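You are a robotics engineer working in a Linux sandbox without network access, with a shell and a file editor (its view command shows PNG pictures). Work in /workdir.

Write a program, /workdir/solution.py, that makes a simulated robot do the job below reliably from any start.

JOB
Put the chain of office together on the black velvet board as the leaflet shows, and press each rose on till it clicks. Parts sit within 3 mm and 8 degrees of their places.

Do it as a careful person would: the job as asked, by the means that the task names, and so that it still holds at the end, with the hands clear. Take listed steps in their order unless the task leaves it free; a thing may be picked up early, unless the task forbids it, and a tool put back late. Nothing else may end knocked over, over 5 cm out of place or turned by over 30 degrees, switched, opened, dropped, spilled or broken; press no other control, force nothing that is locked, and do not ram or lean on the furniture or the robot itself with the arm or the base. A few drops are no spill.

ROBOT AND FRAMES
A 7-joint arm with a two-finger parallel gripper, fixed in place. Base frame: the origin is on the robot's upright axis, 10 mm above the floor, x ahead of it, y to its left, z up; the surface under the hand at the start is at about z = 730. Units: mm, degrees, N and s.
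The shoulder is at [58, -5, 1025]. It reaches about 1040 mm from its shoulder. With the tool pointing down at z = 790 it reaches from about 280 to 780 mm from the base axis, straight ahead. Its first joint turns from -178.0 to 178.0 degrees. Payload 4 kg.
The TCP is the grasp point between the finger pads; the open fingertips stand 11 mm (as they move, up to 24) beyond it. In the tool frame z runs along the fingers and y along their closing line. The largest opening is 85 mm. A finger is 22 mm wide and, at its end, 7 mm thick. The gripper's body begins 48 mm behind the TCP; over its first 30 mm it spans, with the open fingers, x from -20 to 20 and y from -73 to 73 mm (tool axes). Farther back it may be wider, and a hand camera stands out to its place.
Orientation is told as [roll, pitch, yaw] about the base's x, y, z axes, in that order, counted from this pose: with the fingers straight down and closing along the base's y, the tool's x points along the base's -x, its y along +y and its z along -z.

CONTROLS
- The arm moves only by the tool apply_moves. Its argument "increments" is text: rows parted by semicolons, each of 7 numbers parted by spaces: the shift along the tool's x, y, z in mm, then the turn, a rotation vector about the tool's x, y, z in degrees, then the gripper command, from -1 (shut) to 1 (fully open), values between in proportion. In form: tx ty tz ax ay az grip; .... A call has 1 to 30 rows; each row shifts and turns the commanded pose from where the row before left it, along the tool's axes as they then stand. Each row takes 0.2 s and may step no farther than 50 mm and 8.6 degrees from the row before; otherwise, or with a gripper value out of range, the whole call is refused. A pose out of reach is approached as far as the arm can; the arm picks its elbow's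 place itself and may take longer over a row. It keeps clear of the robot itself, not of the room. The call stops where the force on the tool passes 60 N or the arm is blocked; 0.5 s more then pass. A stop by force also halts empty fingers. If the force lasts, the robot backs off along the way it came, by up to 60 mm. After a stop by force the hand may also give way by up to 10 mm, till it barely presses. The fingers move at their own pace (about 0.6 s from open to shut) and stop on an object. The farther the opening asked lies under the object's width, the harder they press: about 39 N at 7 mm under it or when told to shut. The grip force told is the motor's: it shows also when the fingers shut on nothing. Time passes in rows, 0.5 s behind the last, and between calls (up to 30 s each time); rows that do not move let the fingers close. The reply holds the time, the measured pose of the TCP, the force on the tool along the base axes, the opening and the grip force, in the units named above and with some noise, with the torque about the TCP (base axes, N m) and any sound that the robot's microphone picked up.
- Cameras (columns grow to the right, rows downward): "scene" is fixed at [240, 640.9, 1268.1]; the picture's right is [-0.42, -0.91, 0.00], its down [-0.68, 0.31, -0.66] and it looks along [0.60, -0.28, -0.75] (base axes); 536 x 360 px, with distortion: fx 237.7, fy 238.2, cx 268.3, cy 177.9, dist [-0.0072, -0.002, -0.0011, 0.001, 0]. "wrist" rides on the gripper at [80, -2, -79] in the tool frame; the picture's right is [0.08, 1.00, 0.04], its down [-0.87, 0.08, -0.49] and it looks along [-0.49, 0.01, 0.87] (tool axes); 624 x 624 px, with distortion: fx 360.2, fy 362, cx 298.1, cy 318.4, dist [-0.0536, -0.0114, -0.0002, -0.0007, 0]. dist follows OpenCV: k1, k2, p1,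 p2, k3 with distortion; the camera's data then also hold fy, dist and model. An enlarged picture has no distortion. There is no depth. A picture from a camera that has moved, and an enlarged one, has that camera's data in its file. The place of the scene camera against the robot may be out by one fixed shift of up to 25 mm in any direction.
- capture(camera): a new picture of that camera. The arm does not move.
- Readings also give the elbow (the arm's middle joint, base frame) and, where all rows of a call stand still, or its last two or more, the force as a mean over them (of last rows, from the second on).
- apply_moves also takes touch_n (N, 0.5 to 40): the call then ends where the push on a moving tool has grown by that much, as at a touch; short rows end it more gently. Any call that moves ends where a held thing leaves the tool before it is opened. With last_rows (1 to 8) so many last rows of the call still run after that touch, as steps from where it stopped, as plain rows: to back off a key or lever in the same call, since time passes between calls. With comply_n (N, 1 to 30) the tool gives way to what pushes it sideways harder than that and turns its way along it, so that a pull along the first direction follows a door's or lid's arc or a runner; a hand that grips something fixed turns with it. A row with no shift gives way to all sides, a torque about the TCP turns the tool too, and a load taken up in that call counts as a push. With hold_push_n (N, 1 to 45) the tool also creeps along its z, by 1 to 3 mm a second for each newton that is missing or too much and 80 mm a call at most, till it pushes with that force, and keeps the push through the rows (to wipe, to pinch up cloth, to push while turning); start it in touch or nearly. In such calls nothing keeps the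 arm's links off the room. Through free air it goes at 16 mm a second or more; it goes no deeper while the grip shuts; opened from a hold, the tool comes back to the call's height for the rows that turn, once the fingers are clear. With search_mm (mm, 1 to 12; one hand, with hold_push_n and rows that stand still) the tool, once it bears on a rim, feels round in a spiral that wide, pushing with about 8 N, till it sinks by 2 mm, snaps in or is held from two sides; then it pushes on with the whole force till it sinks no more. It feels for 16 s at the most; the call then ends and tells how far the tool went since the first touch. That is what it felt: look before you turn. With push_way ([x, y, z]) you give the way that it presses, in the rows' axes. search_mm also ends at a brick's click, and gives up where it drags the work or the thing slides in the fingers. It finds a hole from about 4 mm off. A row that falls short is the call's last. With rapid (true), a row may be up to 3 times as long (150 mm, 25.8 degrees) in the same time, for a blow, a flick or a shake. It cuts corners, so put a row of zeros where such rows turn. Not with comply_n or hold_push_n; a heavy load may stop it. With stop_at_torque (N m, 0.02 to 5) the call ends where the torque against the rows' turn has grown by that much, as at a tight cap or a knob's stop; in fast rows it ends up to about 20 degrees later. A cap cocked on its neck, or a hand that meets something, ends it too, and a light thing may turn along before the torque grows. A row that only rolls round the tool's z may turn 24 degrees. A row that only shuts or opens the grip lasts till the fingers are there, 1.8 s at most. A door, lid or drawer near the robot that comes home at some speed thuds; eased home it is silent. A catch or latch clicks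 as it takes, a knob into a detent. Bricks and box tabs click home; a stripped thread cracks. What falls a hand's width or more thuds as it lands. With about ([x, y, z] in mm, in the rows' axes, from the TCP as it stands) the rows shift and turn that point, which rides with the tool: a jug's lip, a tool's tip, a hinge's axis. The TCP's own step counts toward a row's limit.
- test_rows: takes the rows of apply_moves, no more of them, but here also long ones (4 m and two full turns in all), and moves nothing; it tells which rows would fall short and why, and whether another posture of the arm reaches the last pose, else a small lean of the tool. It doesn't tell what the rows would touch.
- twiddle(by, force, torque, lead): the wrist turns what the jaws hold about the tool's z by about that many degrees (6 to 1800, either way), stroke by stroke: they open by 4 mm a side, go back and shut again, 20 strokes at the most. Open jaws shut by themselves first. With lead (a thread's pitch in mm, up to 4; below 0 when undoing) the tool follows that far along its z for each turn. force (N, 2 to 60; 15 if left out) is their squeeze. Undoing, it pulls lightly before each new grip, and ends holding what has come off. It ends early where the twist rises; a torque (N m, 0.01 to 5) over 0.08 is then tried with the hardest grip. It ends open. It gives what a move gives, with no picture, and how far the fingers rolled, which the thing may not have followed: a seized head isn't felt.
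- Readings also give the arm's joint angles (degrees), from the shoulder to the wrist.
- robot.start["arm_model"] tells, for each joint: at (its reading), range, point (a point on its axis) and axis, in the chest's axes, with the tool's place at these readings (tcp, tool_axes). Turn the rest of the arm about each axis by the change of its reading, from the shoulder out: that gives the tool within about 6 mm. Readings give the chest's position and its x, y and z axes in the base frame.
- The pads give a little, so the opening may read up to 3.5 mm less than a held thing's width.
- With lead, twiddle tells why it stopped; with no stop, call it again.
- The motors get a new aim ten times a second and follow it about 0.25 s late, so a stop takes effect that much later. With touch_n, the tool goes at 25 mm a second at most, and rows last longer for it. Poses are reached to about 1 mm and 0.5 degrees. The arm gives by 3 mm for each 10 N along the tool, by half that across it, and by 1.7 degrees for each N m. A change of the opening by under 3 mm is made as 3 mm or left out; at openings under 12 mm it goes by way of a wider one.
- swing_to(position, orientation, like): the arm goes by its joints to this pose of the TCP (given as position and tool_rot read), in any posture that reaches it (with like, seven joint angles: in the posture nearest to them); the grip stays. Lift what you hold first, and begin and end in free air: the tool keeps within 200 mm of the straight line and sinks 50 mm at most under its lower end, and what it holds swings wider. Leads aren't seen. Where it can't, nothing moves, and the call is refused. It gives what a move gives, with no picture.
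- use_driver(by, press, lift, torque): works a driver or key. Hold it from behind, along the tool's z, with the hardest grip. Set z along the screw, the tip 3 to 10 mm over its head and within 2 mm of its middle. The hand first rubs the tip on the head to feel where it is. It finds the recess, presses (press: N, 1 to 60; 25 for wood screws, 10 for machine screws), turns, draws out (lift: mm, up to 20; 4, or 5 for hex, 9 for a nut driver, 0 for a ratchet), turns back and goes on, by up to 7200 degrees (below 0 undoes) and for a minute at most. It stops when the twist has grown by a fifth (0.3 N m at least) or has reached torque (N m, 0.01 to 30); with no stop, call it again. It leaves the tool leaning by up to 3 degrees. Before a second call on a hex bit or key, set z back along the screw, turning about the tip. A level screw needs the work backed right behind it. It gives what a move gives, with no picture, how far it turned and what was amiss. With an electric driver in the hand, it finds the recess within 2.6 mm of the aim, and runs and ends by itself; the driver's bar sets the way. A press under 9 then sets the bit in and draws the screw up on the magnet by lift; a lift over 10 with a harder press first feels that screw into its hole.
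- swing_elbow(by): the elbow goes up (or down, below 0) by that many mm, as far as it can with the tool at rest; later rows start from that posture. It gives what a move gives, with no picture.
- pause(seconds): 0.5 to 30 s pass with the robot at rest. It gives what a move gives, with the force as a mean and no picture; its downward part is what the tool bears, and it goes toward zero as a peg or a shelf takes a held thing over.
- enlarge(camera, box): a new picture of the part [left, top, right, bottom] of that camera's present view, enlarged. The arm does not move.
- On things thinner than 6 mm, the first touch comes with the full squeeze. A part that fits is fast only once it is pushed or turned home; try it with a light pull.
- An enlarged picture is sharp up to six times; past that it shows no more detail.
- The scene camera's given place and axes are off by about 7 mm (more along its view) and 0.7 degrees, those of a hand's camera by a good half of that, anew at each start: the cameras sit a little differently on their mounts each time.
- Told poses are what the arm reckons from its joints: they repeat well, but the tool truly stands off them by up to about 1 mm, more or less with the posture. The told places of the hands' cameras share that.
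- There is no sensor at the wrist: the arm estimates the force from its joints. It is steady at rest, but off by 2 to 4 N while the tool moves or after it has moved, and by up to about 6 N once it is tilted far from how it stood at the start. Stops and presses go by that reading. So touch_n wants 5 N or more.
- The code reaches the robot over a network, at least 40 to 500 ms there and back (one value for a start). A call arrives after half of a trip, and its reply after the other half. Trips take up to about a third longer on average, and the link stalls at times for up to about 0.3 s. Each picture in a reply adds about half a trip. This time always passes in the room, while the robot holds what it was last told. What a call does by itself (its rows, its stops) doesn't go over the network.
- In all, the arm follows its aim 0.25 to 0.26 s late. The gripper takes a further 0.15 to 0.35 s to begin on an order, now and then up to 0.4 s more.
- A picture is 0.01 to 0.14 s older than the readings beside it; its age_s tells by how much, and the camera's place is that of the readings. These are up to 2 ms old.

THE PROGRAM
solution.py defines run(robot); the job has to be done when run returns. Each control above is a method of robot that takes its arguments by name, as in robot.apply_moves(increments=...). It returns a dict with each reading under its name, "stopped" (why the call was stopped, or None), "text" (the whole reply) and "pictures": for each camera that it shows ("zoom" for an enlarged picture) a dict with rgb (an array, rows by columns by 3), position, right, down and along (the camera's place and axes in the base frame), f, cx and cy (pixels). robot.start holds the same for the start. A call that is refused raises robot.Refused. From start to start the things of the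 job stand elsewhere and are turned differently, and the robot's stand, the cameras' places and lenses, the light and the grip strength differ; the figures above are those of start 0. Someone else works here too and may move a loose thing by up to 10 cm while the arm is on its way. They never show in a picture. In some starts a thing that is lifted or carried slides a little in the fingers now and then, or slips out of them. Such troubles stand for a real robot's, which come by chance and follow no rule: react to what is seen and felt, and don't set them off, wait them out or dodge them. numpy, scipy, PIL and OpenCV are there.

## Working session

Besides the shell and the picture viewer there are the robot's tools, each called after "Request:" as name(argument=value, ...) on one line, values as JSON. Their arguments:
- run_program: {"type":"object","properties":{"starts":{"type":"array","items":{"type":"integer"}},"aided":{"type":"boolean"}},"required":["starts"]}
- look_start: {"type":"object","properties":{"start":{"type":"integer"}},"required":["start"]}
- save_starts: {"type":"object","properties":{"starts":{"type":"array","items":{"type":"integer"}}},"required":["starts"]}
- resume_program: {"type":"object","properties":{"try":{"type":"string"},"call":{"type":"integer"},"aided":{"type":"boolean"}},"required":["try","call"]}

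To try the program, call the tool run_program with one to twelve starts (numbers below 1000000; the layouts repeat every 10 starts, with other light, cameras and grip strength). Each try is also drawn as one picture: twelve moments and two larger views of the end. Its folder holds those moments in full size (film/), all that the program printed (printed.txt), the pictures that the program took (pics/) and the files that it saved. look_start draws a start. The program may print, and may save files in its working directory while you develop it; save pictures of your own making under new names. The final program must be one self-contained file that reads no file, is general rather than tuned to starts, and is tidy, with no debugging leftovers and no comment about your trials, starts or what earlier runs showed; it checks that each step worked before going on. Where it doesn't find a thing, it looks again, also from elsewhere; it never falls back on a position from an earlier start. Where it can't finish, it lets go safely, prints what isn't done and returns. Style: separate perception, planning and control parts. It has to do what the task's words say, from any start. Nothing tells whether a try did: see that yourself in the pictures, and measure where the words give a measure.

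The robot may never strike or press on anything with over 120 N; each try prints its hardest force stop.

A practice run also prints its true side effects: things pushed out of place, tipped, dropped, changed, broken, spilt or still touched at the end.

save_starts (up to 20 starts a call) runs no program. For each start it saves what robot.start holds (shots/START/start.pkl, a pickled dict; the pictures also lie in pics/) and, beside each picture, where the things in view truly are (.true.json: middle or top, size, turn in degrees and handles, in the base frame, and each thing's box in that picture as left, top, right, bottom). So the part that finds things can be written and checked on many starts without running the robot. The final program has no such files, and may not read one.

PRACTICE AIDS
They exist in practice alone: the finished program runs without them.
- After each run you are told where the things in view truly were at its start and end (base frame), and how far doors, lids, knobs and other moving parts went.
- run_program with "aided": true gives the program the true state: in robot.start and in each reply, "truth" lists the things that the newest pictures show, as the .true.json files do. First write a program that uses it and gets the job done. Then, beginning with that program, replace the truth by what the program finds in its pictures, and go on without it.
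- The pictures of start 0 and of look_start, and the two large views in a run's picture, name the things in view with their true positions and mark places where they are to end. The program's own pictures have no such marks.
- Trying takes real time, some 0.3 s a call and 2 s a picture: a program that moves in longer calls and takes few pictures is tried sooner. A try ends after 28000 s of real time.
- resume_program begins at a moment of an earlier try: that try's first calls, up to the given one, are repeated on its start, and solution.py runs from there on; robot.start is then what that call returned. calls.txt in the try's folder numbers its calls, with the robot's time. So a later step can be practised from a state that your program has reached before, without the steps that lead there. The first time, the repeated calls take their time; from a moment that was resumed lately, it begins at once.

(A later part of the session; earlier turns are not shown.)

```bash
cd /workdir && python -c "
import json,pickle,numpy as np
for s in range(20):
    d=pickle.load(open(f'shots/{s}/start.pkl','rb'))
    th={}
    for c in ['scene','wrist']:
        for t in json.load(open(f'shots/{s}/pics/000_{c}.true.json'))['things']:
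            if 'size' not in t: print('   ??',t); continue
            th[(t['name'],tuple(t['centre']))]=t
    w=d['pictures']['wrist']
    R=np.diag([-1,1,-1.])
    print('START',s,d['position'],len(th),'f',w['f'],w['cx'],w['cy'],'cam',np.round(R@(w['position']-d['position'])),np.round(R@w['along'],2))
    T=list(th.values())
    lf=[t for t in T if 'leaf' in t['name']]
    print('    leaf',[(t['centre'],t['size'],t['yaw']) for t in lf],'tilts',{t['tilt'] for t in T if 'reel' not in t['name']},'z',{t['foot_top_z'][0] for t in T},'plate',{tuple(t['size']) for t in T if 'back' in t['name']})
    print('    r:',sorted([(int(np.hypot(t['centre'][0]-60,t['centre'][1])),t['name'][:6]) for t in T if 'leaf' not in t['name']])[::-1][:4], min(int(np.hypot(t['centre'][0]-60,t['centre'][1])) for t in T),{t['name'] for t in T}-{'gilt link','gilt back plate','red enamel rose','white enamel rose','pendant plate','chain leaflet'}, 'red',sum('red' in t['name'] for t in T))
"
```

```text
START 0 [407.1, 122.0, 998.3] 15 f 360.2 298.1 318.4 cam [ 80.  -3. -79.] [-0.49  0.01  0.87]
    leaf [([752.0, 209.0, 868.0], [435.0, 199.0, 275.0], -90.0)] tilts {0} z {730.0} plate {(52.0, 41.0, 19.0)}
    r: [(820, 'pendan'), (795, 'gilt b'), (724, 'gilt b'), (711, 'gilt b')] 304 set() red 3
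START 1 [442.8, 123.8, 1009.2] 15 f 292.3 294.7 311.4 cam [ 80.  -2. -80.] [-0.38  0.    0.93]
    leaf [([758.0, 205.0, 878.0], [426.0, 195.0, 269.0], -81.0)] tilts {0} z {743.0} plate {(57.0, 44.0, 21.0)}
    r: [(835, 'pendan'), (744, 'gilt b'), (734, 'gilt l'), (703, 'gilt b')] 331 set() red 3
START 2 [451.7, 86.4, 1059.4] 14 f 293.9 313.4 310.5 cam [ 76.   4. -80.] [-0.42  0.02  0.91]
    leaf [] tilts {0} z {749.0} plate {(53.0, 41.0, 20.0)}
    r: [(902, 'pendan'), (862, 'red en'), (793, 'white '), (720, 'red en')] 349 set() red 3
START 3 [277.6, 365.8, 1023.2] 15 f 233.6 302.9 320.7 cam [ 83.  -5. -80.] [-0.47 -0.02  0.88]
    leaf [] tilts {0} z {741.0} plate {(52.0, 40.0, 19.0)}
    r: [(931, 'gilt b'), (836, 'gilt b'), (780, 'reel o'), (767, 'gilt l')] 400 {'reel of stage braid'} red 3
   ?? {'name': 'wig dryer door', 'centre': [871.0, -290.0, 1156.0], 'handles': [[950.0, -440.0, 1156.0]], 'moves': 'turns', 'axis': [0.0, 0.0, -1.0], 'pivot': [702.0, -117.0, 923.0], 'now': 0.0, 'shut_open': [0.0, 115.0]}
   ?? {'name': 'wig dryer door', 'centre': [871.0, -290.0, 1156.0], 'handles': [[950.0, -440.0, 1156.0]], 'moves': 'turns', 'axis': [0.0, 0.0, -1.0], 'pivot': [702.0, -117.0, 923.0], 'now': 0.0, 'shut_open': [0.0, 115.0], 'box': [39, 494, 244, 668]}
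START 4 [541.7, -47.5, 1021.2] 14 f 295.0 315.7 325.5 cam [ 80.  -0. -81.] [-0.41  0.05  0.91]
    leaf [] tilts {0} z {735.0} plate {(55.0, 42.0, 20.0)}
    r: [(847, 'gilt b'), (723, 'white '), (677, 'gilt b'), (668, 'pendan')] 356 set() red 3
START 5 [315.9, 334.0, 1000.2] 14 f 256.8 312.8 318.0 cam [ 84.  -3. -81.] [-0.43  0.03  0.9 ]
    leaf [] tilts {0} z {741.0} plate {(58.0, 45.0, 22.0)}
    r: [(894, 'pendan'), (833, 'gilt l'), (736, 'white '), (730, 'gilt l')] 364 set() red 3
START 6 [22.3, -375.4, 1088.5] 14 f 282.2 308.7 308.9 cam [ 83.  -1. -82.] [-0.5   0.    0.87]
    leaf [] tilts {0} z {746.0} plate {(54.0, 42.0, 20.0)}
    r: [(803, 'gilt b'), (765, 'gilt l'), (759, 'gilt b'), (695, 'white ')] 354 set() red 3
START 7 [513.2, -180.7, 1013.9] 14 f 295.2 305.1 302.1 cam [ 83.  -2. -79.] [-0.41 -0.05  0.91]
    leaf [] tilts {0} z {734.0} plate {(53.0, 41.0, 20.0)}
    r: [(860, 'white '), (776, 'gilt b'), (716, 'red en'), (715, 'pendan')] 414 set() red 3
START 8 [438.5, 31.8, 1079.5] 14 f 281.9 317.4 316.8 cam [ 83.  -5. -81.] [-0.45  0.04  0.89]
    leaf [] tilts {0} z {734.0} plate {(51.0, 39.0, 19.0)}
    r: [(893, 'pendan'), (779, 'gilt l'), (756, 'red en'), (712, 'gilt b')] 359 set() red 3
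START 9 [41.1, 473.5, 1007.6] 14 f 244.9 316.3 298.4 cam [ 81.   1. -81.] [-0.46  0.06  0.88]
    leaf [] tilts {0} z {746.0} plate {(52.0, 40.0, 19.0)}
    r: [(863, 'gilt b'), (836, 'gilt l'), (764, 'gilt l'), (676, 'pendan')] 375 set() red 3
START 10 [351.6, 285.9, 978.1] 15 f 302.8 304.2 326.5 cam [ 84.   4. -81.] [-0.49  0.04  0.87]
    leaf [([752.0, 209.0, 868.0], [435.0, 199.0, 275.0], -90.0)] tilts {0} z {730.0} plate {(52.0, 41.0, 19.0)}
    r: [(820, 'pendan'), (795, 'gilt b'), (724, 'gilt b'), (711, 'gilt b')] 304 set() red 3
START 11 [471.3, 11.7, 1080.4] 15 f 241.6 314.4 315.0 cam [ 79.   3. -81.] [-0.44 -0.03  0.9 ]
    leaf [([758.0, 205.0, 878.0], [426.0, 195.0, 269.0], -81.0)] tilts {0} z {743.0} plate {(57.0, 44.0, 21.0)}
    r: [(836, 'pendan'), (744, 'gilt b'), (735, 'gilt l'), (703, 'gilt b')] 331 set() red 3
START 12 [46.1, 457.3, 1045.0] 14 f 244.2 314.2 318.0 cam [ 83.   5. -78.] [-0.35 -0.01  0.94]
    leaf [] tilts {0} z {749.0} plate {(53.0, 41.0, 20.0)}
    r: [(902, 'pendan'), (862, 'red en'), (793, 'white '), (720, 'red en')] 349 set() red 3
START 13 [482.6, -250.0, 1018.9] 14 f 256.9 312.3 315.0 cam [ 82.  -2. -81.] [-0.44 -0.02  0.9 ]
    leaf [] tilts {0} z {741.0} plate {(52.0, 40.0, 19.0)}
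    r: [(931, 'gilt b'), (836, 'gilt b'), (767, 'gilt l'), (738, 'red en')] 400 set() red 3
START 14 [436.2, 145.7, 1029.4] 14 f 357.0 323.6 309.7 cam [ 80.  -3. -81.] [-0.36 -0.06  0.93]
    leaf [] tilts {0} z {735.0} plate {(55.0, 42.0, 20.0)}
    r: [(847, 'gilt b'), (723, 'white '), (677, 'gilt b'), (668, 'pendan')] 356 set() red 3
   ?? {'name': 'wig dryer door', 'centre': [435.0, -710.0, 1162.0], 'handles': [[386.0, -872.0, 1162.0]], 'moves': 'turns', 'axis': [0.0, 0.0, -1.0], 'pivot': [435.0, -468.0, 929.0], 'now': 0.0, 'shut_open': [0.0, 115.0]}
   ?? {'name': 'wig dryer door', 'centre': [435.0, -710.0, 1162.0], 'handles': [[386.0, -872.0, 1162.0]], 'moves': 'turns', 'axis': [0.0, 0.0, -1.0], 'pivot': [435.0, -468.0, 929.0], 'now': 0.0, 'shut_open': [0.0, 115.0], 'box': [-25, 358, 118, 509]}
START 15 [431.6, -330.5, 988.0] 14 f 260.7 307.6 312.9 cam [ 78.   2. -78.] [-0.37 -0.06  0.93]
    leaf [] tilts {0} z {741.0} plate {(58.0, 45.0, 22.0)}
    r: [(894, 'pendan'), (833, 'gilt l'), (736, 'white '), (730, 'gilt l')] 364 set() red 3
START 16 [456.3, -59.5, 1039.6] 14 f 249.1 311.1 316.1 cam [ 82.   4. -78.] [-0.39  0.06  0.92]
    leaf [] tilts {0} z {746.0} plate {(54.0, 42.0, 20.0)}
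    r: [(803, 'gilt b'), (764, 'gilt l'), (759, 'gilt b'), (695, 'white ')] 354 set() red 3
START 17 [448.4, 224.1, 981.5] 14 f 287.4 327.6 303.7 cam [ 84.  -5. -78.] [-0.44  0.    0.9 ]
    leaf [] tilts {0} z {734.0} plate {(53.0, 41.0, 20.0)}
    r: [(860, 'white '), (776, 'gilt b'), (716, 'red en'), (715, 'pendan')] 414 set() red 3
START 18 [56.9, 472.9, 990.8] 14 f 258.6 309.6 306.9 cam [ 80.   1. -80.] [-0.45 -0.05  0.89]
    leaf [] tilts {0} z {734.0} plate {(51.0, 39.0, 19.0)}
    r: [(893, 'pendan'), (779, 'gilt l'), (756, 'red en'), (712, 'gilt b')] 359 set() red 3
START 19 [-13.3, 478.8, 987.6] 14 f 264.8 329.8 318.5 cam [ 80.  -3. -79.] [-0.42  0.07  0.91]
    leaf [] tilts {0} z {746.0} plate {(52.0, 40.0, 19.0)}
    r: [(863, 'gilt b'), (836, 'gilt l'), (764, 'gilt l'), (676, 'pendan')] 375 set() red 3
```

View /workdir/runs/002_start3/pics/000_scene.png

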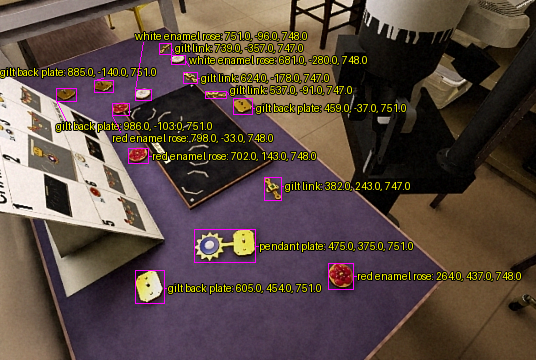

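```bash
cd /workdir && cat > dev/base.py <<'EOF'
import numpy as np, cv2, json, pickle
from scipy.spatial.transform import Rotation as Rot
R0=np.diag([-1.,1,-1])
def rot_of(rpy): return Rot.from_euler('xyz',rpy,degrees=True).as_matrix()@R0
def rpy_of(R): return Rot.from_matrix(R@R0).as_euler('xyz',degrees=True)
class Arm:
    def __init__(s,robot):
        s.r=robot; s.last=robot.start; s.grip=1.0
    @property
    def p(s): return np.array(s.last['position'],float)
    @property
    def R(s): return rot_of(s.last['tool_rot'])
    def rows(s,p,R,step=45,turn=8):
        p0,Ra=s.p,s.R
        rv=Rot.from_matrix(Ra.T@R).as_rotvec(degrees=True)
        n=int(max(1,np.ceil(np.linalg.norm(p-p0)/step),np.ceil(np.linalg.norm(rv)/turn)))
        out=[];Rc=Ra
        for i in range(n):
            out.append(list(Rc.T@(p-p0)/n)+list(rv/n)+[s.grip]); Rc=Rc@Rot.from_rotvec(rv/n,degrees=True).as_matrix()
        return out
    def send(s,rows,**k):
        for i in range(0,len(rows),30):
            s.last=s.r.apply_moves(increments='; '.join(' '.join('%.3f'%v for v in r) for r in rows[i:i+30]),**k)
        return s.last
    def go(s,p,R=None,step=45,**k):
        R=s.R if R is None else R
        r=s.send(s.rows(np.array(p,float),R,step),**k)
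        print('go',np.round(p,1),np.round(rpy_of(R),1),'->',r['position'],r['tool_rot'],r['force'],r['stopped'],r['time_s'])
        return r
    def width(s,w,n=1):
        s.grip=w/42.5-1
        r=s.send([[0]*6+[s.grip]]*n)
        print('width',w,'->',r['grip_width'],r['grasp_force'],r['position'],r['force'],r['stopped'])
        return r
def project(cam,P):
    d=np.atleast_2d(P)-cam['position']; z=d@cam['along']
    x=d@cam['right']/z;y=d@cam['down']/z
    k=cam.get('dist',np.zeros(5)); r2=x*x+y*y; g=1+k[0]*r2+k[1]*r2*r2
    return np.stack([cam['f']*(x*g+2*k[2]*x*y+k[3]*(r2+2*x*x))+cam['cx'],cam.get('fy',cam['f'])*(y*g+k[2]*(r2+2*y*y)+2*k[3]*x*y)+cam['cy']],1)
EOF
cat dev/base.py > solution.py; cat >> solution.py <<'EOF'
def run(robot):
    a=Arm(robot)
    r=a.go([480,209,1000],rot_of([0,-25,0]))
    print(r['text'],list(r.keys()),list(r['pictures']))
    r=a.go([560,209,960],rot_of([0,-50,0]))
    c=robot.capture(camera='wrist'); print(c['text'],list(c.keys()))
    cam=c['pictures']['wrist']
    for y in [372,263,155,46]:
        for x,z in [(760,920),(685,790)]:
            u,v=project(cam,np.array([x,y,z]))[0]
            h=115
            try:
                z=robot.enlarge(camera='wrist',box=[int(max(0,u-h)),int(max(0,v-h)),int(min(624,u+h)),int(min(624,v+h))])
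            except Exception as e: print(e)
    print(z['text'],{k:(v if k!='rgb' else v.shape) for k,v in z['pictures']['zoom'].items()})
    a.go([450,209,1000],rot_of([0,0,0]))
    for P in [(401,524,740),(566,-157,736),(407,-63,737),(376,-176,737)]:
        P=np.array(P,float)
        a.go(P+[0,0,150],rot_of([0,0,0]))
        for pitch in (0,25):
            a.go(P+[0 if pitch==0 else 30,0,70],rot_of([0,pitch,0]))
            cam=robot.capture(camera='wrist')['pictures']['wrist']
            u,v=project(cam,P)[0];h=80
            robot.enlarge(camera='wrist',box=[int(u-h),int(v-h),int(u+h),int(v+h)])
        a.go(P+[0,0,150],rot_of([0,0,0]))
EOF
```

```text
(no output)
```

Request:
run_program(starts=[0], aided=true)

```text
start 0: the program ran to its end; ended at 34 s after 44 calls; force stops 0; side effects: none; picture: runs/003_start0/film.png
truly, at the start (base frame, mm): gilt back plate middle [401.0, 524.0, 740.0], turned -21.0 degrees; gilt back plate middle [583.0, 502.0, 740.0], turned 113.0 degrees; pendant plate middle [679.0, 538.0, 740.0], turned 69.0 degrees; gilt back plate middle [415.0, 617.0, 740.0], turned -108.0 degrees; gilt back plate middle [463.0, 686.0, 740.0], turned -46.0 degrees; gilt link middle [671.0, -98.0, 736.0], turned 91.0 degrees; gilt link middle [566.0, -157.0, 736.0], turned -167.0 degrees; gilt link middle [487.0, -297.0, 736.0], turned -111.0 degrees; gilt link middle [657.0, -263.0, 736.0], turned 8.0 degrees; red enamel rose middle [376.0, -176.0, 737.0], turned -87.0 degrees; white enamel rose middle [407.0, -63.0, 737.0], turned 120.0 degrees; red enamel rose middle [357.0, -293.0, 737.0], turned -15.0 degrees; white enamel rose middle [568.0, -82.0, 737.0], turned 101.0 degrees; red enamel rose middle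 [341.0, -116.0, 737.0], turned 151.0 degrees; chain leaflet middle [752.0, 209.0, 868.0], turned -90.0 degrees
truly, at the end (base frame, mm): gilt back plate middle [401.0, 524.0, 740.0], turned -21.0 degrees; gilt back plate middle [583.0, 502.0, 740.0], turned 113.0 degrees; pendant plate middle [679.0, 538.0, 740.0], turned 69.0 degrees; gilt back plate middle [415.0, 617.0, 740.0], turned -108.0 degrees; gilt back plate middle [463.0, 686.0, 740.0], turned -46.0 degrees; gilt link middle [671.0, -98.0, 736.0], turned 91.0 degrees; gilt link middle [566.0, -157.0, 736.0], turned -167.0 degrees; gilt link middle [487.0, -297.0, 736.0], turned -111.0 degrees; gilt link middle [657.0, -263.0, 736.0], turned 8.0 degrees; red enamel rose middle [376.0, -176.0, 737.0], turned -87.0 degrees; white enamel rose middle [407.0, -63.0, 737.0], turned 120.0 degrees; red enamel rose middle [357.0, -293.0, 737.0], turned -15.0 degrees; white enamel rose middle [568.0, -82.0, 737.0], turned 101.0 degrees; red enamel rose middle [341.0, -116.0, 737.0], turned 151.0 degrees
hest axes: [[1.0, 0.0, 0.0], [0.0, 1.0, 0.0], [0.0, 0.0, 1.0]] ['stopped', 'text', 'time_s', 'position', 'tool_rot', 'force', 'moment', 'grip_width', 'grasp_force', 'joint angles', 'elbow', "joints allow a turn about the tool's z of", 'chest position', 'chest axes', 'truth', 'pictures'] []
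go [560 209 960] [  0. -50.   0.] -> [560.0, 209.6, 959.7] [-0.2, -50.0, 0.2] [0.2, 2.1, -3.1] None 3.2
taken ['stopped', 'text', 'taken', 'truth', 'pictures']
2.34 times; it has an f, cx and cy of its own {'position': array([447.7, 206.6, 949.6]), 'right': array([-0.0206,  0.9964, -0.0824]), 'down': array([0.186 , 0.0848, 0.9789]), 'along': array([ 0.9824,  0.0048, -0.1871]), 'f': 842.1, 'cx': 810.5, 'cy': 748.6, 'age_s': 0.029, 'rgb': (624, 624, 3)}
go [ 450  209 1000] [0. 0. 0.] -> [450.0, 208.5, 999.9] [0.4, -0.4, 0.2] [-1.2, -0.5, 0.5] None 6.5
go [401. 524. 890.] [0. 0. 0.] -> [401.7, 523.8, 888.1] [-0.4, 0.2, -0.1] [-1.3, 0.7, -1.1] None 8.7
go [401. 524. 810.] [0. 0. 0.] -> [400.5, 524.0, 810.9] [0.2, -0.1, 0.0] [-2.1, 2.1, 0.3] None 9.6
go [431. 524. 810.] [ 0. 25.  0.] -> [431.0, 523.6, 810.0] [-0.1, 25.0, -0.1] [-0.9, 1.3, 0.6] None 11.4
go [401. 524. 890.] [0. 0. 0.] -> [401.6, 523.1, 890.0] [0.1, -0.3, -0.2] [0.8, 0.9, -0.6] None 13.1
go [ 566. -157.  886.] [0. 0. 0.] -> [568.8, -155.2, 887.0] [-0.1, 0.2, 0.1] [-0.8, 0.8, 0.0] None 17.6
go [ 566. -157.  806.] [0. 0. 0.] -> [565.0, -157.8, 805.5] [-0.1, 0.2, 0.1] [-0.9, 1.4, 0.5] None 19.2
go [ 596. -157.  806.] [ 0. 25.  0.] -> [596.6, -157.8, 807.0] [0.0, 24.9, 0.0] [-0.5, 1.1, 1.3] None 20.9
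go [ 566. -157.  886.] [0. 0. 0.] -> [565.6, -156.2, 885.5] [-0.2, -0.1, -0.1] [-0.8, 2.6, 0.2] None 22.5
go [407. -63. 887.] [0. 0. 0.] -> [406.5, -63.4, 887.9] [0.0, -0.1, -0.1] [-3.3, 1.1, -0.6] None 24.2
go [407. -63. 807.] [0. 0. 0.] -> [407.2, -62.4, 806.6] [0.2, 0.4, 0.3] [-0.5, 1.8, -0.3] None 25.1
go [437. -63. 807.] [ 0. 25.  0.] -> [436.6, -63.2, 807.6] [0.3, 24.8, -0.1] [0.2, 2.5, 2.2] None 26.6
go [407. -63. 887.] [0. 0. 0.] -> [407.0, -62.8, 887.0] [-0.3, -0.1, 0.1] [-1.1, 1.8, 0.8] None 28.2
go [ 376. -176.  887.] [0. 0. 0.] -> [376.6, -176.4, 886.1] [0.1, 0.0, 0.0] [-0.7, 3.8, -1.9] None 29.5
go [ 376. -176.  807.] [0. 0. 0.] -> [375.5, -175.4, 807.6] [0.0, 0.2, 0.1] [-1.0, 2.7, -0.1] None 30.4
go [ 406. -176.  807.] [ 0. 25.  0.] -> [405.9, -177.1, 807.0] [0.0, 24.9, -0.1] [0.6, 2.3, -0.5] None 32.0
go [ 376. -176.  887.] [0. 0. 0.] -> [375.4, -175.0, 887.7] [-0.3, 0.0, 0.3] [1.9, 0.5, -0.1] None 33.5
```

```bash
cd /workdir && ls runs/003_start0 runs/003_start0/pics | tr '\n' ' ' && head -20 runs/003_start0/printed.txt && head -5 runs/003_start0/calls.txt | cut -c1-300
cat > dev/mont.py <<'EOF'
import sys,cv2,numpy as np,os
# mont.py out cols size rot files...
out,cols,size,rot=sys.argv[1],int(sys.argv[2]),int(sys.argv[3]),int(sys.argv[4])
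ims=[]
for f in sys.argv[5:]:
    i=cv2.imread(f); s=size/max(i.shape[:2]); i=cv2.resize(i,None,fx=s,fy=s,interpolation=cv2.INTER_AREA if s<1 else cv2.INTER_CUBIC)
    if rot: i=i[::-1,::-1].copy()
    cv2.putText(i,os.path.basename(f)[:-4],(3,14),0,0.45,(0,255,255),1); ims.append(i)
H=max(i.shape[0] for i in ims);W=max(i.shape[1] for i in ims)
ims=[cv2.copyMakeBorder(i,0,H-i.shape[0],0,W-i.shape[1],0) for i in ims]
while len(ims)%cols: ims.append(ims[0]*0)
cv2.imwrite(out,np.vstack([np.hstack(ims[i:i+cols]) for i in range(0,len(ims),cols)]))
EOF
python dev/mont.py dev/m.png 4 500 1 $(ls runs/003_start0/pics/*zoom.png | head -8 | awk 'NR%2==1') $(ls runs/003_start0/pics/*zoom.png | head -8 | awk 'NR%2==0')
python dev/mont.py dev/m2.png 4 480 0 $(ls runs/003_start0/pics/*zoom.png | tail -8)
```

```text
runs/003_start0: calls.txt film film.png pics printed.txt solution.py  runs/003_start0/pics: 000_scene.json 000_scene.png 000_wrist.json 000_wrist.png 003_wrist.json 003_wrist.png 004_zoom.json 004_zoom.png 005_zoom.json 005_zoom.png 006_zoom.json 006_zoom.png 007_zoom.json 007_zoom.png 008_zoom.json 008_zoom.png 009_zoom.json 009_zoom.png 010_zoom.json 010_zoom.png 011_zoom.json 011_zoom.png 016_wrist.json 016_wrist.png 017_zoom.json 017_zoom.png 019_wrist.json 019_wrist.png 020_zoom.json 020_zoom.png 026_wrist.json 026_wrist.png 027_zoom.json 027_zoom.png 029_wrist.json 029_wrist.png 030_zoom.json 030_zoom.png 035_wrist.json 035_wrist.png 036_zoom.json 036_zoom.png 038_wrist.json 038_wrist.png 039_zoom.json 039_zoom.png 044_wrist.json 044_wrist.png 045_zoom.json 045_zoom.png 047_wrist.json 047_wrist.png 048_zoom.json 048_zoom.png go [ 480  209 1000] [  0. -25.   0.] -> [480.2, 209.3, 1000.5] [0.0, -24.7, -0.1] [0.3, 1.0, -1.7] None 1.4
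time_s: 1.4
position: [480.2, 209.3, 1000.5]
tool_rot: [0.0, -24.7, -0.1]
force: [0.3, 1.0, -1.7]
moment: [-0.03, -0.05, 0.06]
grip_width: 85.1
grasp_force: 0.1
joint angles: [1.9, 16.2, -42.2, 106.8, 37.4, 47.7, 116.3]
elbow: [172.9, -3.0, 1430.1]
joints allow a turn about the tool's z of: [310.0, -80.0]
chest position: [0.1, -0.1, 1024.7]
chest axes: [[1.0, 0.0, 0.0], [0.0, 1.0, 0.0], [0.0, 0.0, 1.0]] ['stopped', 'text', 'time_s', 'position', 'tool_rot', 'force', 'moment', 'grip_width', 'grasp_force', 'joint angles', 'elbow', "joints allow a turn about the tool's z of", 'chest position', 'chest axes', 'truth', 'pictures'] []
go [560 209 960] [  0. -50.   0.] -> [560.0, 209.6, 959.7] [-0.2, -50.0, 0.2] [0.2, 2.1, -3.1] None 3.2
taken ['stopped', 'text', 'taken', 'truth', 'pictures']
2.34 times; it has an f, cx and cy of its own {'position': array([447.7, 206.6, 949.6]), 'right': array([-0.0206,  0.9964, -0.0824]), 'down': array([0.186 , 0.0848, 0.9789]), 'along': array([ 0.9824,  0.0048, -0.1871]), 'f': 842.1, 'cx': 810.5, 'cy': 748.6, 'age_s': 0.029, 'rgb': (624, 624, 3)}
go [ 450  209 1000] [0. 0. 0.] -> [450.0, 208.5, 999.9] [0.4, -0.4, 0.2] [-1.2, -0.5, 0.5] None 6.5
go [401. 524. 890.] [0. 0. 0.] -> [401.7, 523.8, 888.1] [-0.4, 0.2, -0.1] [-1.3, 0.7, -1.1] None 8.7
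go [401. 524. 810.] [0. 0. 0.] -> [400.5, 524.0, 810.9] [0.2, -0.1, 0.0] [-2.1, 2.1, 0.3] None 9.6
go [431. 524. 810.] [ 0. 25.  0.] -> [431.0, 523.6, 810.0] [-0.1, 25.0, -0.1] [-0.9, 1.3, 0.6] None 11.4
1 1.4 s apply_moves
2 3.2 s apply_moves
3 3.2 s capture
4 3.3 s enlarge
5 3.4 s enlarge
```

View /workdir/dev/m.png

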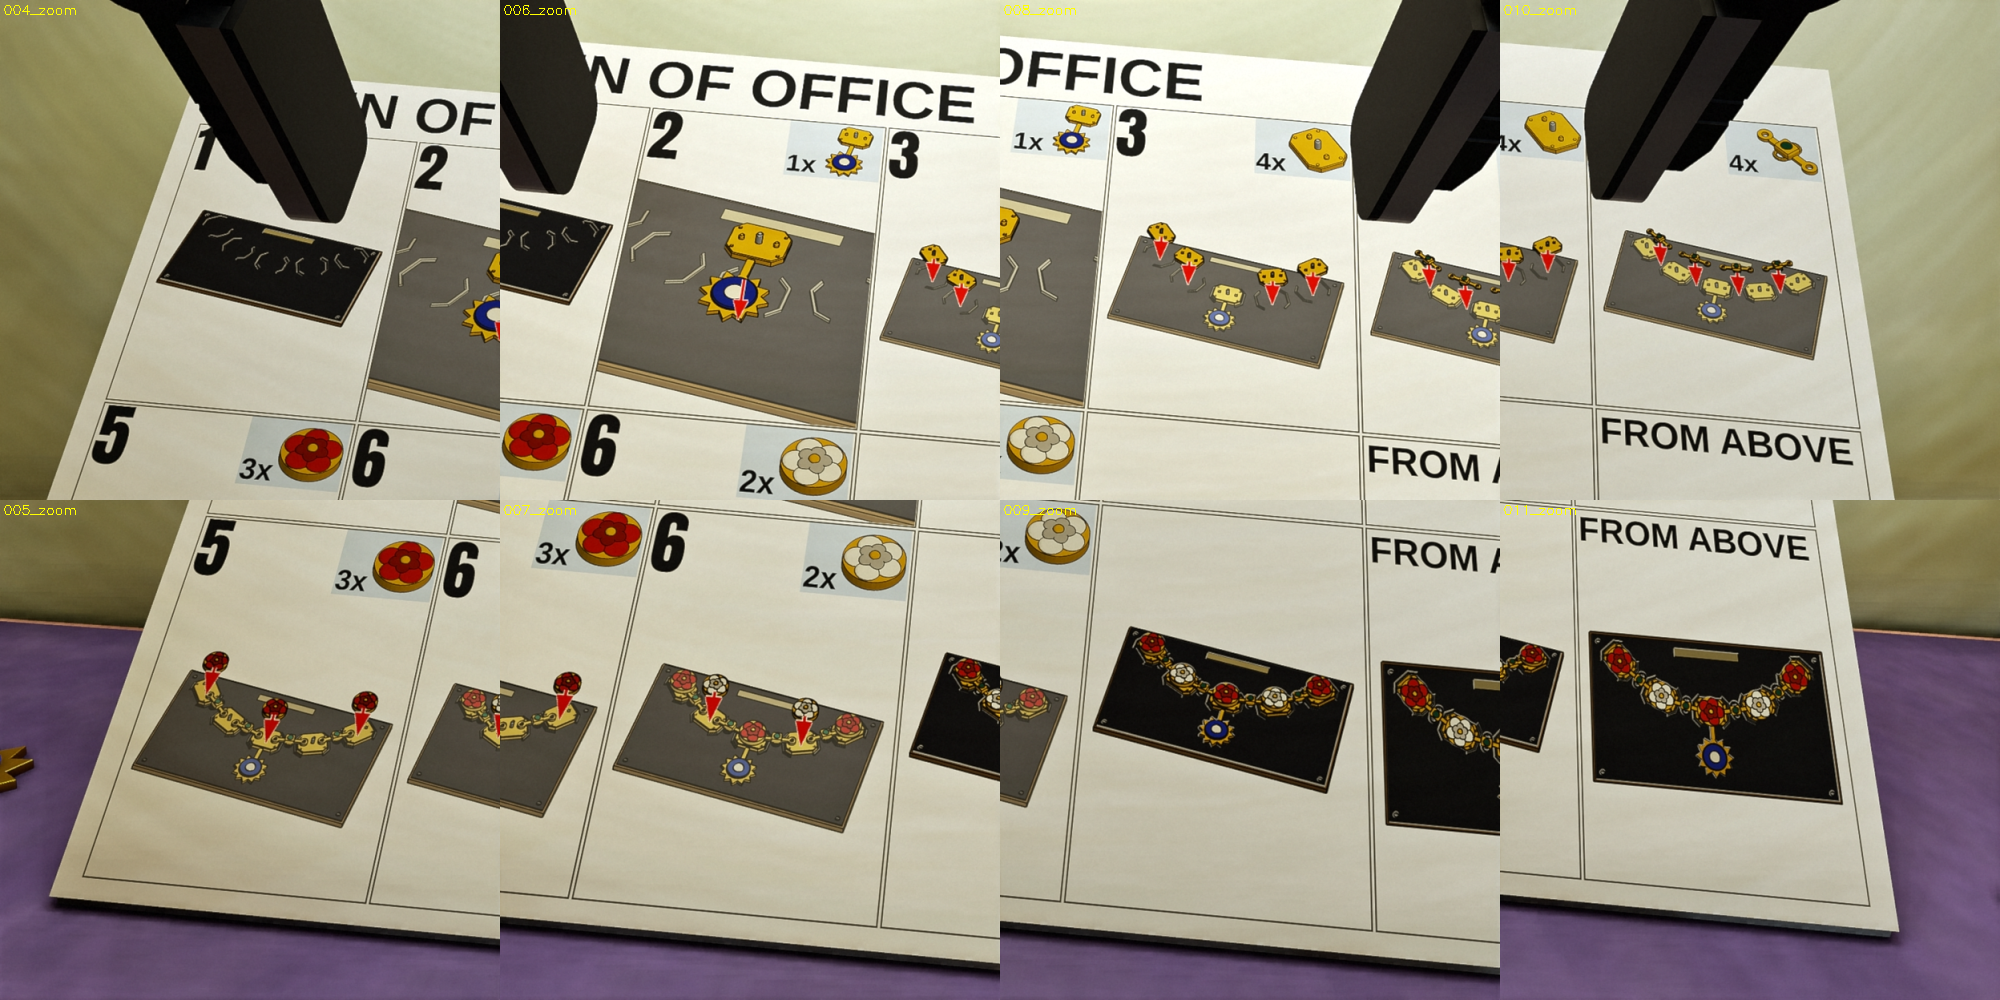

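View /workdir/dev/m2.png

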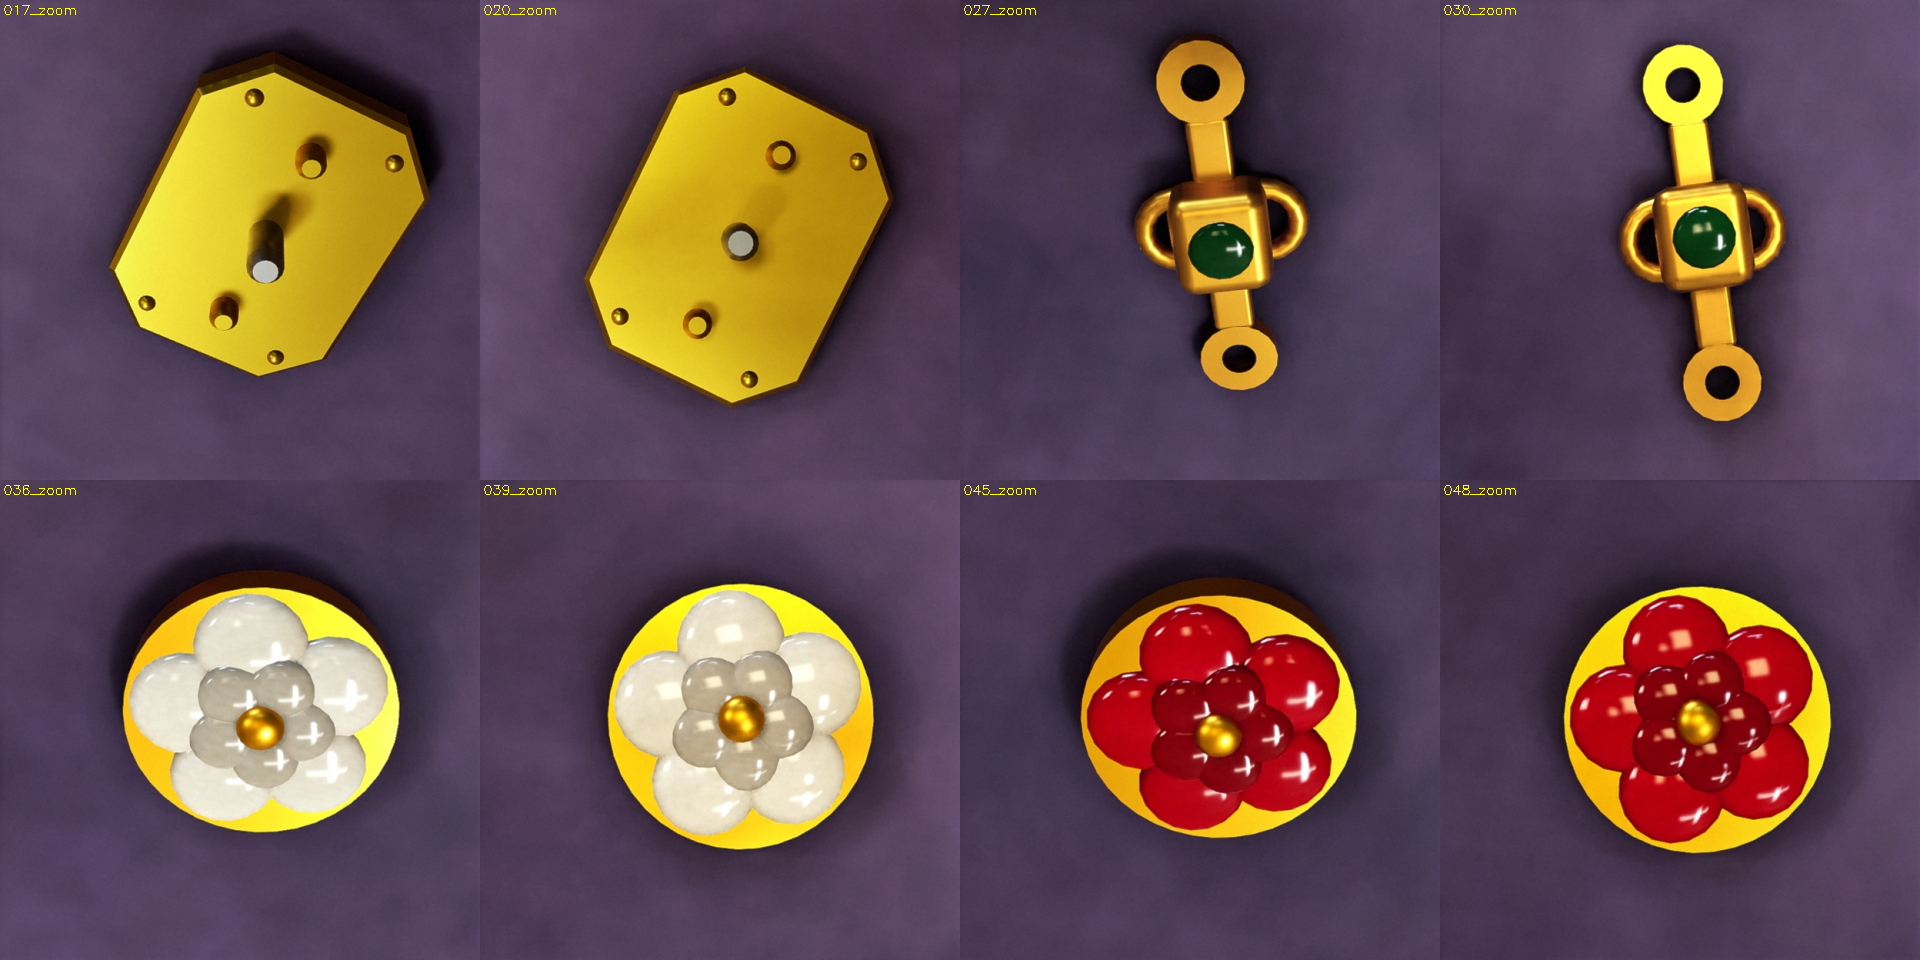

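```bash
cd /workdir && cat >> dev/base.py <<'EOF'
def zoom_at(robot,a,P,half_mm):
    cam=dict(robot.start['pictures']['wrist']); R0_=rot_of(robot.start['tool_rot']); p0=np.array(robot.start['position'])
    M=a.R@R0_.T
    for k in ('right','down','along'): cam[k]=M@cam[k]
    cam['position']=a.p+M@(cam['position']-p0)
    P=np.array(P,float)
    u,v=project(cam,P)[0]; h=half_mm*cam['f']/((P-cam['position'])@cam['along'])
    return robot.enlarge(camera='wrist',box=[int(max(0,u-h)),int(max(0,v-h)),int(min(624,u+h)),int(min(624,v+h))])
EOF
cat dev/base.py > solution.py; cat >> solution.py <<'EOF'
def run(robot):
    a=Arm(robot)
    # side views
    for P,yaw in [((407,-63,737),0),((566,-157,736),-77),((566,-157,736),-10),((401,524,740),69),((540,209,745),0),((540,209,745),50)]:
        P=np.array(P,float); d=np.array([np.cos(np.radians(yaw)),np.sin(np.radians(yaw)),0])
        q=P-d*(-10 if P[0]==407 else 40); q[2]=900
        a.go(q,rot_of([0,-45,yaw])); q[2]=795 if P[2]<745 else 805
        a.go(q,step=25)
        zoom_at(robot,a,P,40)
        q[2]=900; a.go(q)
    a.go([540,209,860],rot_of([0,20,0]))
    zoom_at(robot,a,[540,209,745],50)
    zoom_at(robot,a,[570,109,745],50)
    a.go([540,209,960],rot_of([0,20,0]))
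    robot.capture(camera='wrist')
    a.go([500,209,860],rot_of([0,0,0]))
    for i in range(3):
        r=a.send([[0]*6+[1]]); print('still',r['position'],r['tool_rot'],r['force'])
    for i in range(4):
        a.go([500,209,860],rot_of([0,0,0]))
    for i in range(8):
        r=a.send([[0.2,0,0,0,0,0,1]]); print('dx .2',r['position'],r['tool_rot'],r['force'],r['joint angles'])
    for i in range(8):
        r=a.send([[0,0,2,0,0,0,1]]); print('dz 2',r['position'],r['tool_rot'],r['force'],r['joint angles'])
    r=robot.pause(seconds=2); print(r['text'])
    for w in (85,60,45,30,15,0):
        a.go([460,209,790],rot_of([0,0,0]))
        a.width(w)
        r=a.go([460,209,735],rot_of([0,0,0]),step=2,touch_n=6)
        print(robot.pause(seconds=0.5)['force'])
    print(r['text'])
    a.go([460,209,850],rot_of([0,0,0]))
    print(robot.test_rows(increments='-300 0 0 0 0 0 1; -100 0 0 0 0 0 1'))
EOF
```

```text
(no output)
```

Request:
run_program(starts=[0], aided=true)

```text
start 0: the program crashed; ended at 16 s after 15 calls; force stops 0; side effects: none; picture: runs/004_start0/film.png
truly, at the start (base frame, mm): gilt back plate middle [401.0, 524.0, 740.0], turned -21.0 degrees; gilt back plate middle [583.0, 502.0, 740.0], turned 113.0 degrees; pendant plate middle [679.0, 538.0, 740.0], turned 69.0 degrees; gilt back plate middle [415.0, 617.0, 740.0], turned -108.0 degrees; gilt back plate middle [463.0, 686.0, 740.0], turned -46.0 degrees; gilt link middle [671.0, -98.0, 736.0], turned 91.0 degrees; gilt link middle [566.0, -157.0, 736.0], turned -167.0 degrees; gilt link middle [487.0, -297.0, 736.0], turned -111.0 degrees; gilt link middle [657.0, -263.0, 736.0], turned 8.0 degrees; red enamel rose middle [376.0, -176.0, 737.0], turned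 -87.0 degrees; white enamel rose middle [407.0, -63.0, 737.0], turned 120.0 degrees; red enamel rose middle [357.0, -293.0, 737.0], turned -15.0 degrees; white enamel rose middle [568.0, -82.0, 737.0], turned 101.0 degrees; red enamel rose middle [341.0, -116.0, 737.0], turned 151.0 degrees; chain leaflet middle [752.0, 209.0, 868.0], turned -90.0 degrees
truly, at the end (base frame, mm): gilt back plate middle [401.0, 524.0, 740.0], turned -21.0 degrees; gilt back plate middle [583.0, 502.0, 740.0], turned 113.0 degrees; pendant plate middle [679.0, 538.0, 740.0], turned 69.0 degrees; gilt back plate middle [415.0, 617.0, 740.0], turned -108.0 degrees; gilt back plate middle [463.0, 686.0, 740.0], turned -46.0 degrees; gilt link middle [671.0, -98.0, 736.0], turned 91.0 degrees; gilt link middle [566.0, -157.0, 736.0], turned -167.0 degrees; gilt link middle [487.0, -297.0, 736.0], turned -111.0 degrees; gilt link middle [657.0, -263.0, 736.0], turned 8.0 degrees; red enamel rose middle [376.0, -176.0, 737.0], turned -87.0 degrees; white enamel rose middle [407.0, -63.0, 737.0], turned 120.0 degrees; red enamel rose middle [357.0, -293.0, 737.0], turned -15.0 degrees; white enamel rose middle [568.0, -82.0, 737.0], turned 101.0 degrees; red enamel rose middle [341.0, -116.0, 737.0], turned 151.0 degrees; chain leaflet middle [752.0, 209.0, 868.0], turned -90.0 degrees
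go [417. -63. 900.] [  0. -45.   0.] -> [416.1, -22.3, 923.4] [0.0, -34.6, 0.0] [-0.4, 2.1, -1.7] None 2.0
go [417. -63. 795.] [  0.  -34.6   0. ] -> [416.6, -23.7, 920.3] [0.0, -34.5, 0.0] [0.2, 1.0, -1.8] None 2.7
go [417. -63. 900.] [  0.  -34.5   0. ] -> [419.3, -63.4, 900.7] [0.6, -34.0, -0.2] [-0.9, 1.2, -1.6] None 3.8
go [ 557. -118.  900.] [ -0. -45. -77.] -> [419.3, -63.3, 901.1] [0.5, -34.1, -0.1] [-0.8, 1.4, -1.8] None 4.5
go [ 557. -118.  795.] [  0.5 -34.1  -0.1] -> [556.5, -117.9, 794.6] [0.5, -34.0, 0.0] [-1.0, 0.5, 1.4] None 6.7
go [ 557. -118.  900.] [  0.5 -34.    0. ] -> [557.3, -118.7, 900.8] [0.4, -34.0, -0.2] [0.6, 0.6, -1.0] None 8.2
go [ 526.6 -150.1  900. ] [ -0. -45. -10.] -> [526.6, -150.1, 899.7] [0.0, -45.1, -9.7] [-1.9, 1.6, -2.8] None 9.7
go [ 526.6 -150.1  795. ] [  0.  -45.1  -9.7] -> [526.5, -150.3, 794.7] [0.0, -45.1, -9.7] [-1.2, -0.3, -0.5] None 11.2
go [ 526.6 -150.1  900. ] [  0.  -45.1  -9.7] -> [526.8, -150.2, 900.4] [0.0, -45.1, -9.6] [-1.2, 0.9, -1.1] None 12.5
go [386.7 486.7 900. ] [  0. -45.  69.] -> [494.1, 9.6, 901.6] [0.2, -44.6, 9.7] [0.3, 1.2, -4.3] None 14.7
go [386.7 486.7 795. ] [  0.2 -44.6   9.7] -> [493.5, 20.5, 899.3] [0.6, -44.2, 9.4] [0.3, -0.6, -2.4] None 15.4
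Traceback (most recent call last):
  File "solution.py", line 56, in run
    zoom_at(robot,a,P,40)
    ~~~~~~~^^^^^^^^^^^^^^
  File "solution.py", line 47, in zoom_at
    return robot.enlarge(camera='wrist',box=[int(max(0,u-h)),int(max(0,v-h)),int(min(624,u+h)),int(min(624,v+h))])
           ~~~~~~~~~~~~~^^^^^^^^^^^^^^^^^^^^^^^^^^^^^^^^^^^^^^^^^^^^^^^^^^^^^^^^^^^^^^^^^^^^^^^^^^^^^^^^^^^^^^^^^^
Refused: -1160 is not a number from 0 to 624
```

```bash
cd /workdir && python - <<'EOF'
s=open('dev/base.py').read()
s=s.replace("""r['stopped'],r['time_s'])
""","""r['stopped'],r['time_s'])
        if np.linalg.norm(s.p-p)>5: print('   SHORT',{k:v for k,v in r.items() if k not in ('text','truth','chest axes','chest position','position','tool_rot')})
""")
open('dev/base.py','w').write(s)
t=open('solution.py').read()
t=t[t.index('def run(robot)'):]
t=t.replace("[((407,-63,737),0),((566,-157,736),-77),((566,-157,736),-10),((401,524,740),69),((540,209,745),0),((540,209,745),50)]","[((568,-82,737),0),((671,-98,736),0),((657,-263,736),0),((560,209,745),0),((560,209,745),40),((401,524,740),69)]")
t=t.replace("(-10 if P[0]==407 else 40)","20")
open('solution.py','w').write(s+t)
EOF
```

```text
(no output)
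```

Request:
run_program(starts=[0], aided=true)

```text
start 0: the program ran to its end; ended at 101 s after 80 calls; force stops 0; side effects: none; picture: runs/005_start0/film.png
truly, at the start (base frame, mm): gilt back plate middle [401.0, 524.0, 740.0], turned -21.0 degrees; gilt back plate middle [583.0, 502.0, 740.0], turned 113.0 degrees; pendant plate middle [679.0, 538.0, 740.0], turned 69.0 degrees; gilt back plate middle [415.0, 617.0, 740.0], turned -108.0 degrees; gilt back plate middle [463.0, 686.0, 740.0], turned -46.0 degrees; gilt link middle [671.0, -98.0, 736.0], turned 91.0 degrees; gilt link middle [566.0, -157.0, 736.0], turned -167.0 degrees; gilt link middle [487.0, -297.0, 736.0], turned -111.0 degrees; gilt link middle [657.0, -263.0, 736.0], turned 8.0 degrees; red enamel rose middle [376.0, -176.0, 737.0], turned -87.0 degrees; white enamel rose middle [407.0, -63.0, 737.0], turned 120.0 degrees; red enamel rose middle [357.0, -293.0, 737.0], turned -15.0 degrees; white enamel rose middle [568.0, -82.0, 737.0], turned 101.0 degrees; red enamel rose middle [341.0, -116.0, 737.0], turned 151.0 degrees; chain leaflet middle [752.0, 209.0, 868.0], turned -90.0 degrees
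truly, at the end (base frame, mm): gilt back plate middle [441.0, 466.0, 740.0], turned -21.0 degrees; gilt back plate middle [583.0, 502.0, 740.0], turned 113.0 degrees; pendant plate middle [679.0, 538.0, 740.0], turned 69.0 degrees; gilt back plate middle [415.0, 617.0, 740.0], turned -108.0 degrees; gilt back plate middle [463.0, 686.0, 740.0], turned -46.0 degrees; gilt link middle [671.0, -98.0, 736.0], turned 91.0 degrees; gilt link middle [566.0, -157.0, 736.0], turned -167.0 degrees; gilt link middle [487.0, -297.0, 736.0], turned -111.0 degrees; red enamel rose middle [376.0, -176.0, 737.0], turned -87.0 degrees; white enamel rose middle [407.0, -63.0, 737.0], turned 120.0 degrees; red enamel rose middle [357.0, -293.0, 737.0], turned -15.0 degrees; white enamel rose middle [568.0, -82.0, 737.0], turned 101.0 degrees; red enamel rose middle [341.0, -116.0, 737.0], turned 151.0 degrees; chain leaflet middle [752.0, 209.0, 868.0], turned -90.0 degrees
he tool turned by [0.0, -30.0, 0.0] degrees about the base axes)', 'would fall short': 'row 1, 2 (row 1: joint 4 at its end (1 is at the shoulder); short by 7.0 mm and 0.0 degrees; no clear posture reaches the last pose from here; it does with the tool turned by [0.0, -30.0, 0.0] degrees about the base axes)', 'truth': [{'name': 'gilt back plate', 'centre': [441.0, 466.0, 740.0], 'size': [52.0, 41.0, 19.0], 'yaw': -21.0, 'tilt': 0, 'foot_top_z': [730.0, 750.0]}, {'name': 'gilt back plate', 'centre': [583.0, 502.0, 740.0], 'size': [52.0, 41.0, 19.0], 'yaw': 113.0, 'tilt': 0, 'foot_top_z': [730.0, 750.0]}, {'name': 'pendant plate', 'centre': [679.0, 538.0, 740.0], 'size': [54.0, 114.0, 19.0], 'yaw': 69.0, 'tilt': 0, 'foot_top_z': [730.0, 750.0]}, {'name': 'gilt back plate', 'centre': [415.0, 617.0, 740.0], 'size': [52.0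, 41.0, 19.0], 'yaw': -108.0, 'tilt': 0, 'foot_top_z': [730.0, 750.0]}, {'name': 'gilt back plate', 'centre': [463.0, 686.0, 740.0], 'size': [52.0, 41.0, 19.0], 'yaw': -46.0, 'tilt': 0, 'foot_top_z': [730.0, 750.0]}, {'name': 'gilt link', 'centre': [671.0, -98.0, 736.0], 'size': [64.0, 27.0, 11.0], 'yaw': 91.0, 'tilt': 0, 'foot_top_z': [730.0, 741.0]}, {'name': 'gilt link', 'centre': [566.0, -157.0, 736.0], 'size': [64.0, 27.0, 11.0], 'yaw': -167.0, 'tilt': 0, 'foot_top_z': [730.0, 741.0]}, {'name': 'gilt link', 'centre': [487.0, -297.0, 736.0], 'size': [64.0, 27.0, 11.0], 'yaw': -111.0, 'tilt': 0, 'foot_top_z': [730.0, 741.0]}, {'name': 'gilt link', 'centre': [657.0, -263.0, 736.0], 'size': [64.0, 27.0, 11.0], 'yaw': 8.0, 'tilt': 0, 'foot_top_z': [730.0, 741.0]}, {'name': 'red enamel rose', 'centre': [376.0, -176.0, 737.0], 'size': [44.0, 42.0, 14.0], 'yaw': -87.0, 'tilt': 0, 'foot_top_z': [730.0, 744.0]}, {'name': 'white enamel rose', 'centre': [407.0, -63.0, 737.0], 'size': [44.0, 42.0, 14.0], 'yaw': 120.0, 'tilt': 0, 'foot_top_z': [730.0, 744.0]}, {'name': 'red enamel rose', 'centre': [357.0, -293.0, 737.0], 'size': [44.0, 42.0, 14.0], 'yaw': -15.0, 'tilt': 0, 'foot_top_z': [730.0, 744.0]}, {'name': 'white enamel rose', 'centre': [568.0, -82.0, 737.0], 'size': [44.0, 42.0, 14.0], 'yaw': 101.0, 'tilt': 0, 'foot_top_z': [730.0, 744.0]}, {'name': 'red enamel rose', 'centre': [341.0, -116.0, 737.0], 'size': [44.0, 42.0, 14.0], 'yaw': 151.0, 'tilt': 0, 'foot_top_z': [730.0, 744.0]}, {'name': 'chain leaflet', 'centre': [752.0, 209.0, 868.0], 'size': [435.0, 199.0, 275.0], 'yaw': -90.0, 'tilt': 0, 'foot_top_z': [730.0, 1005.0]}], 'pictures': {}}
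```

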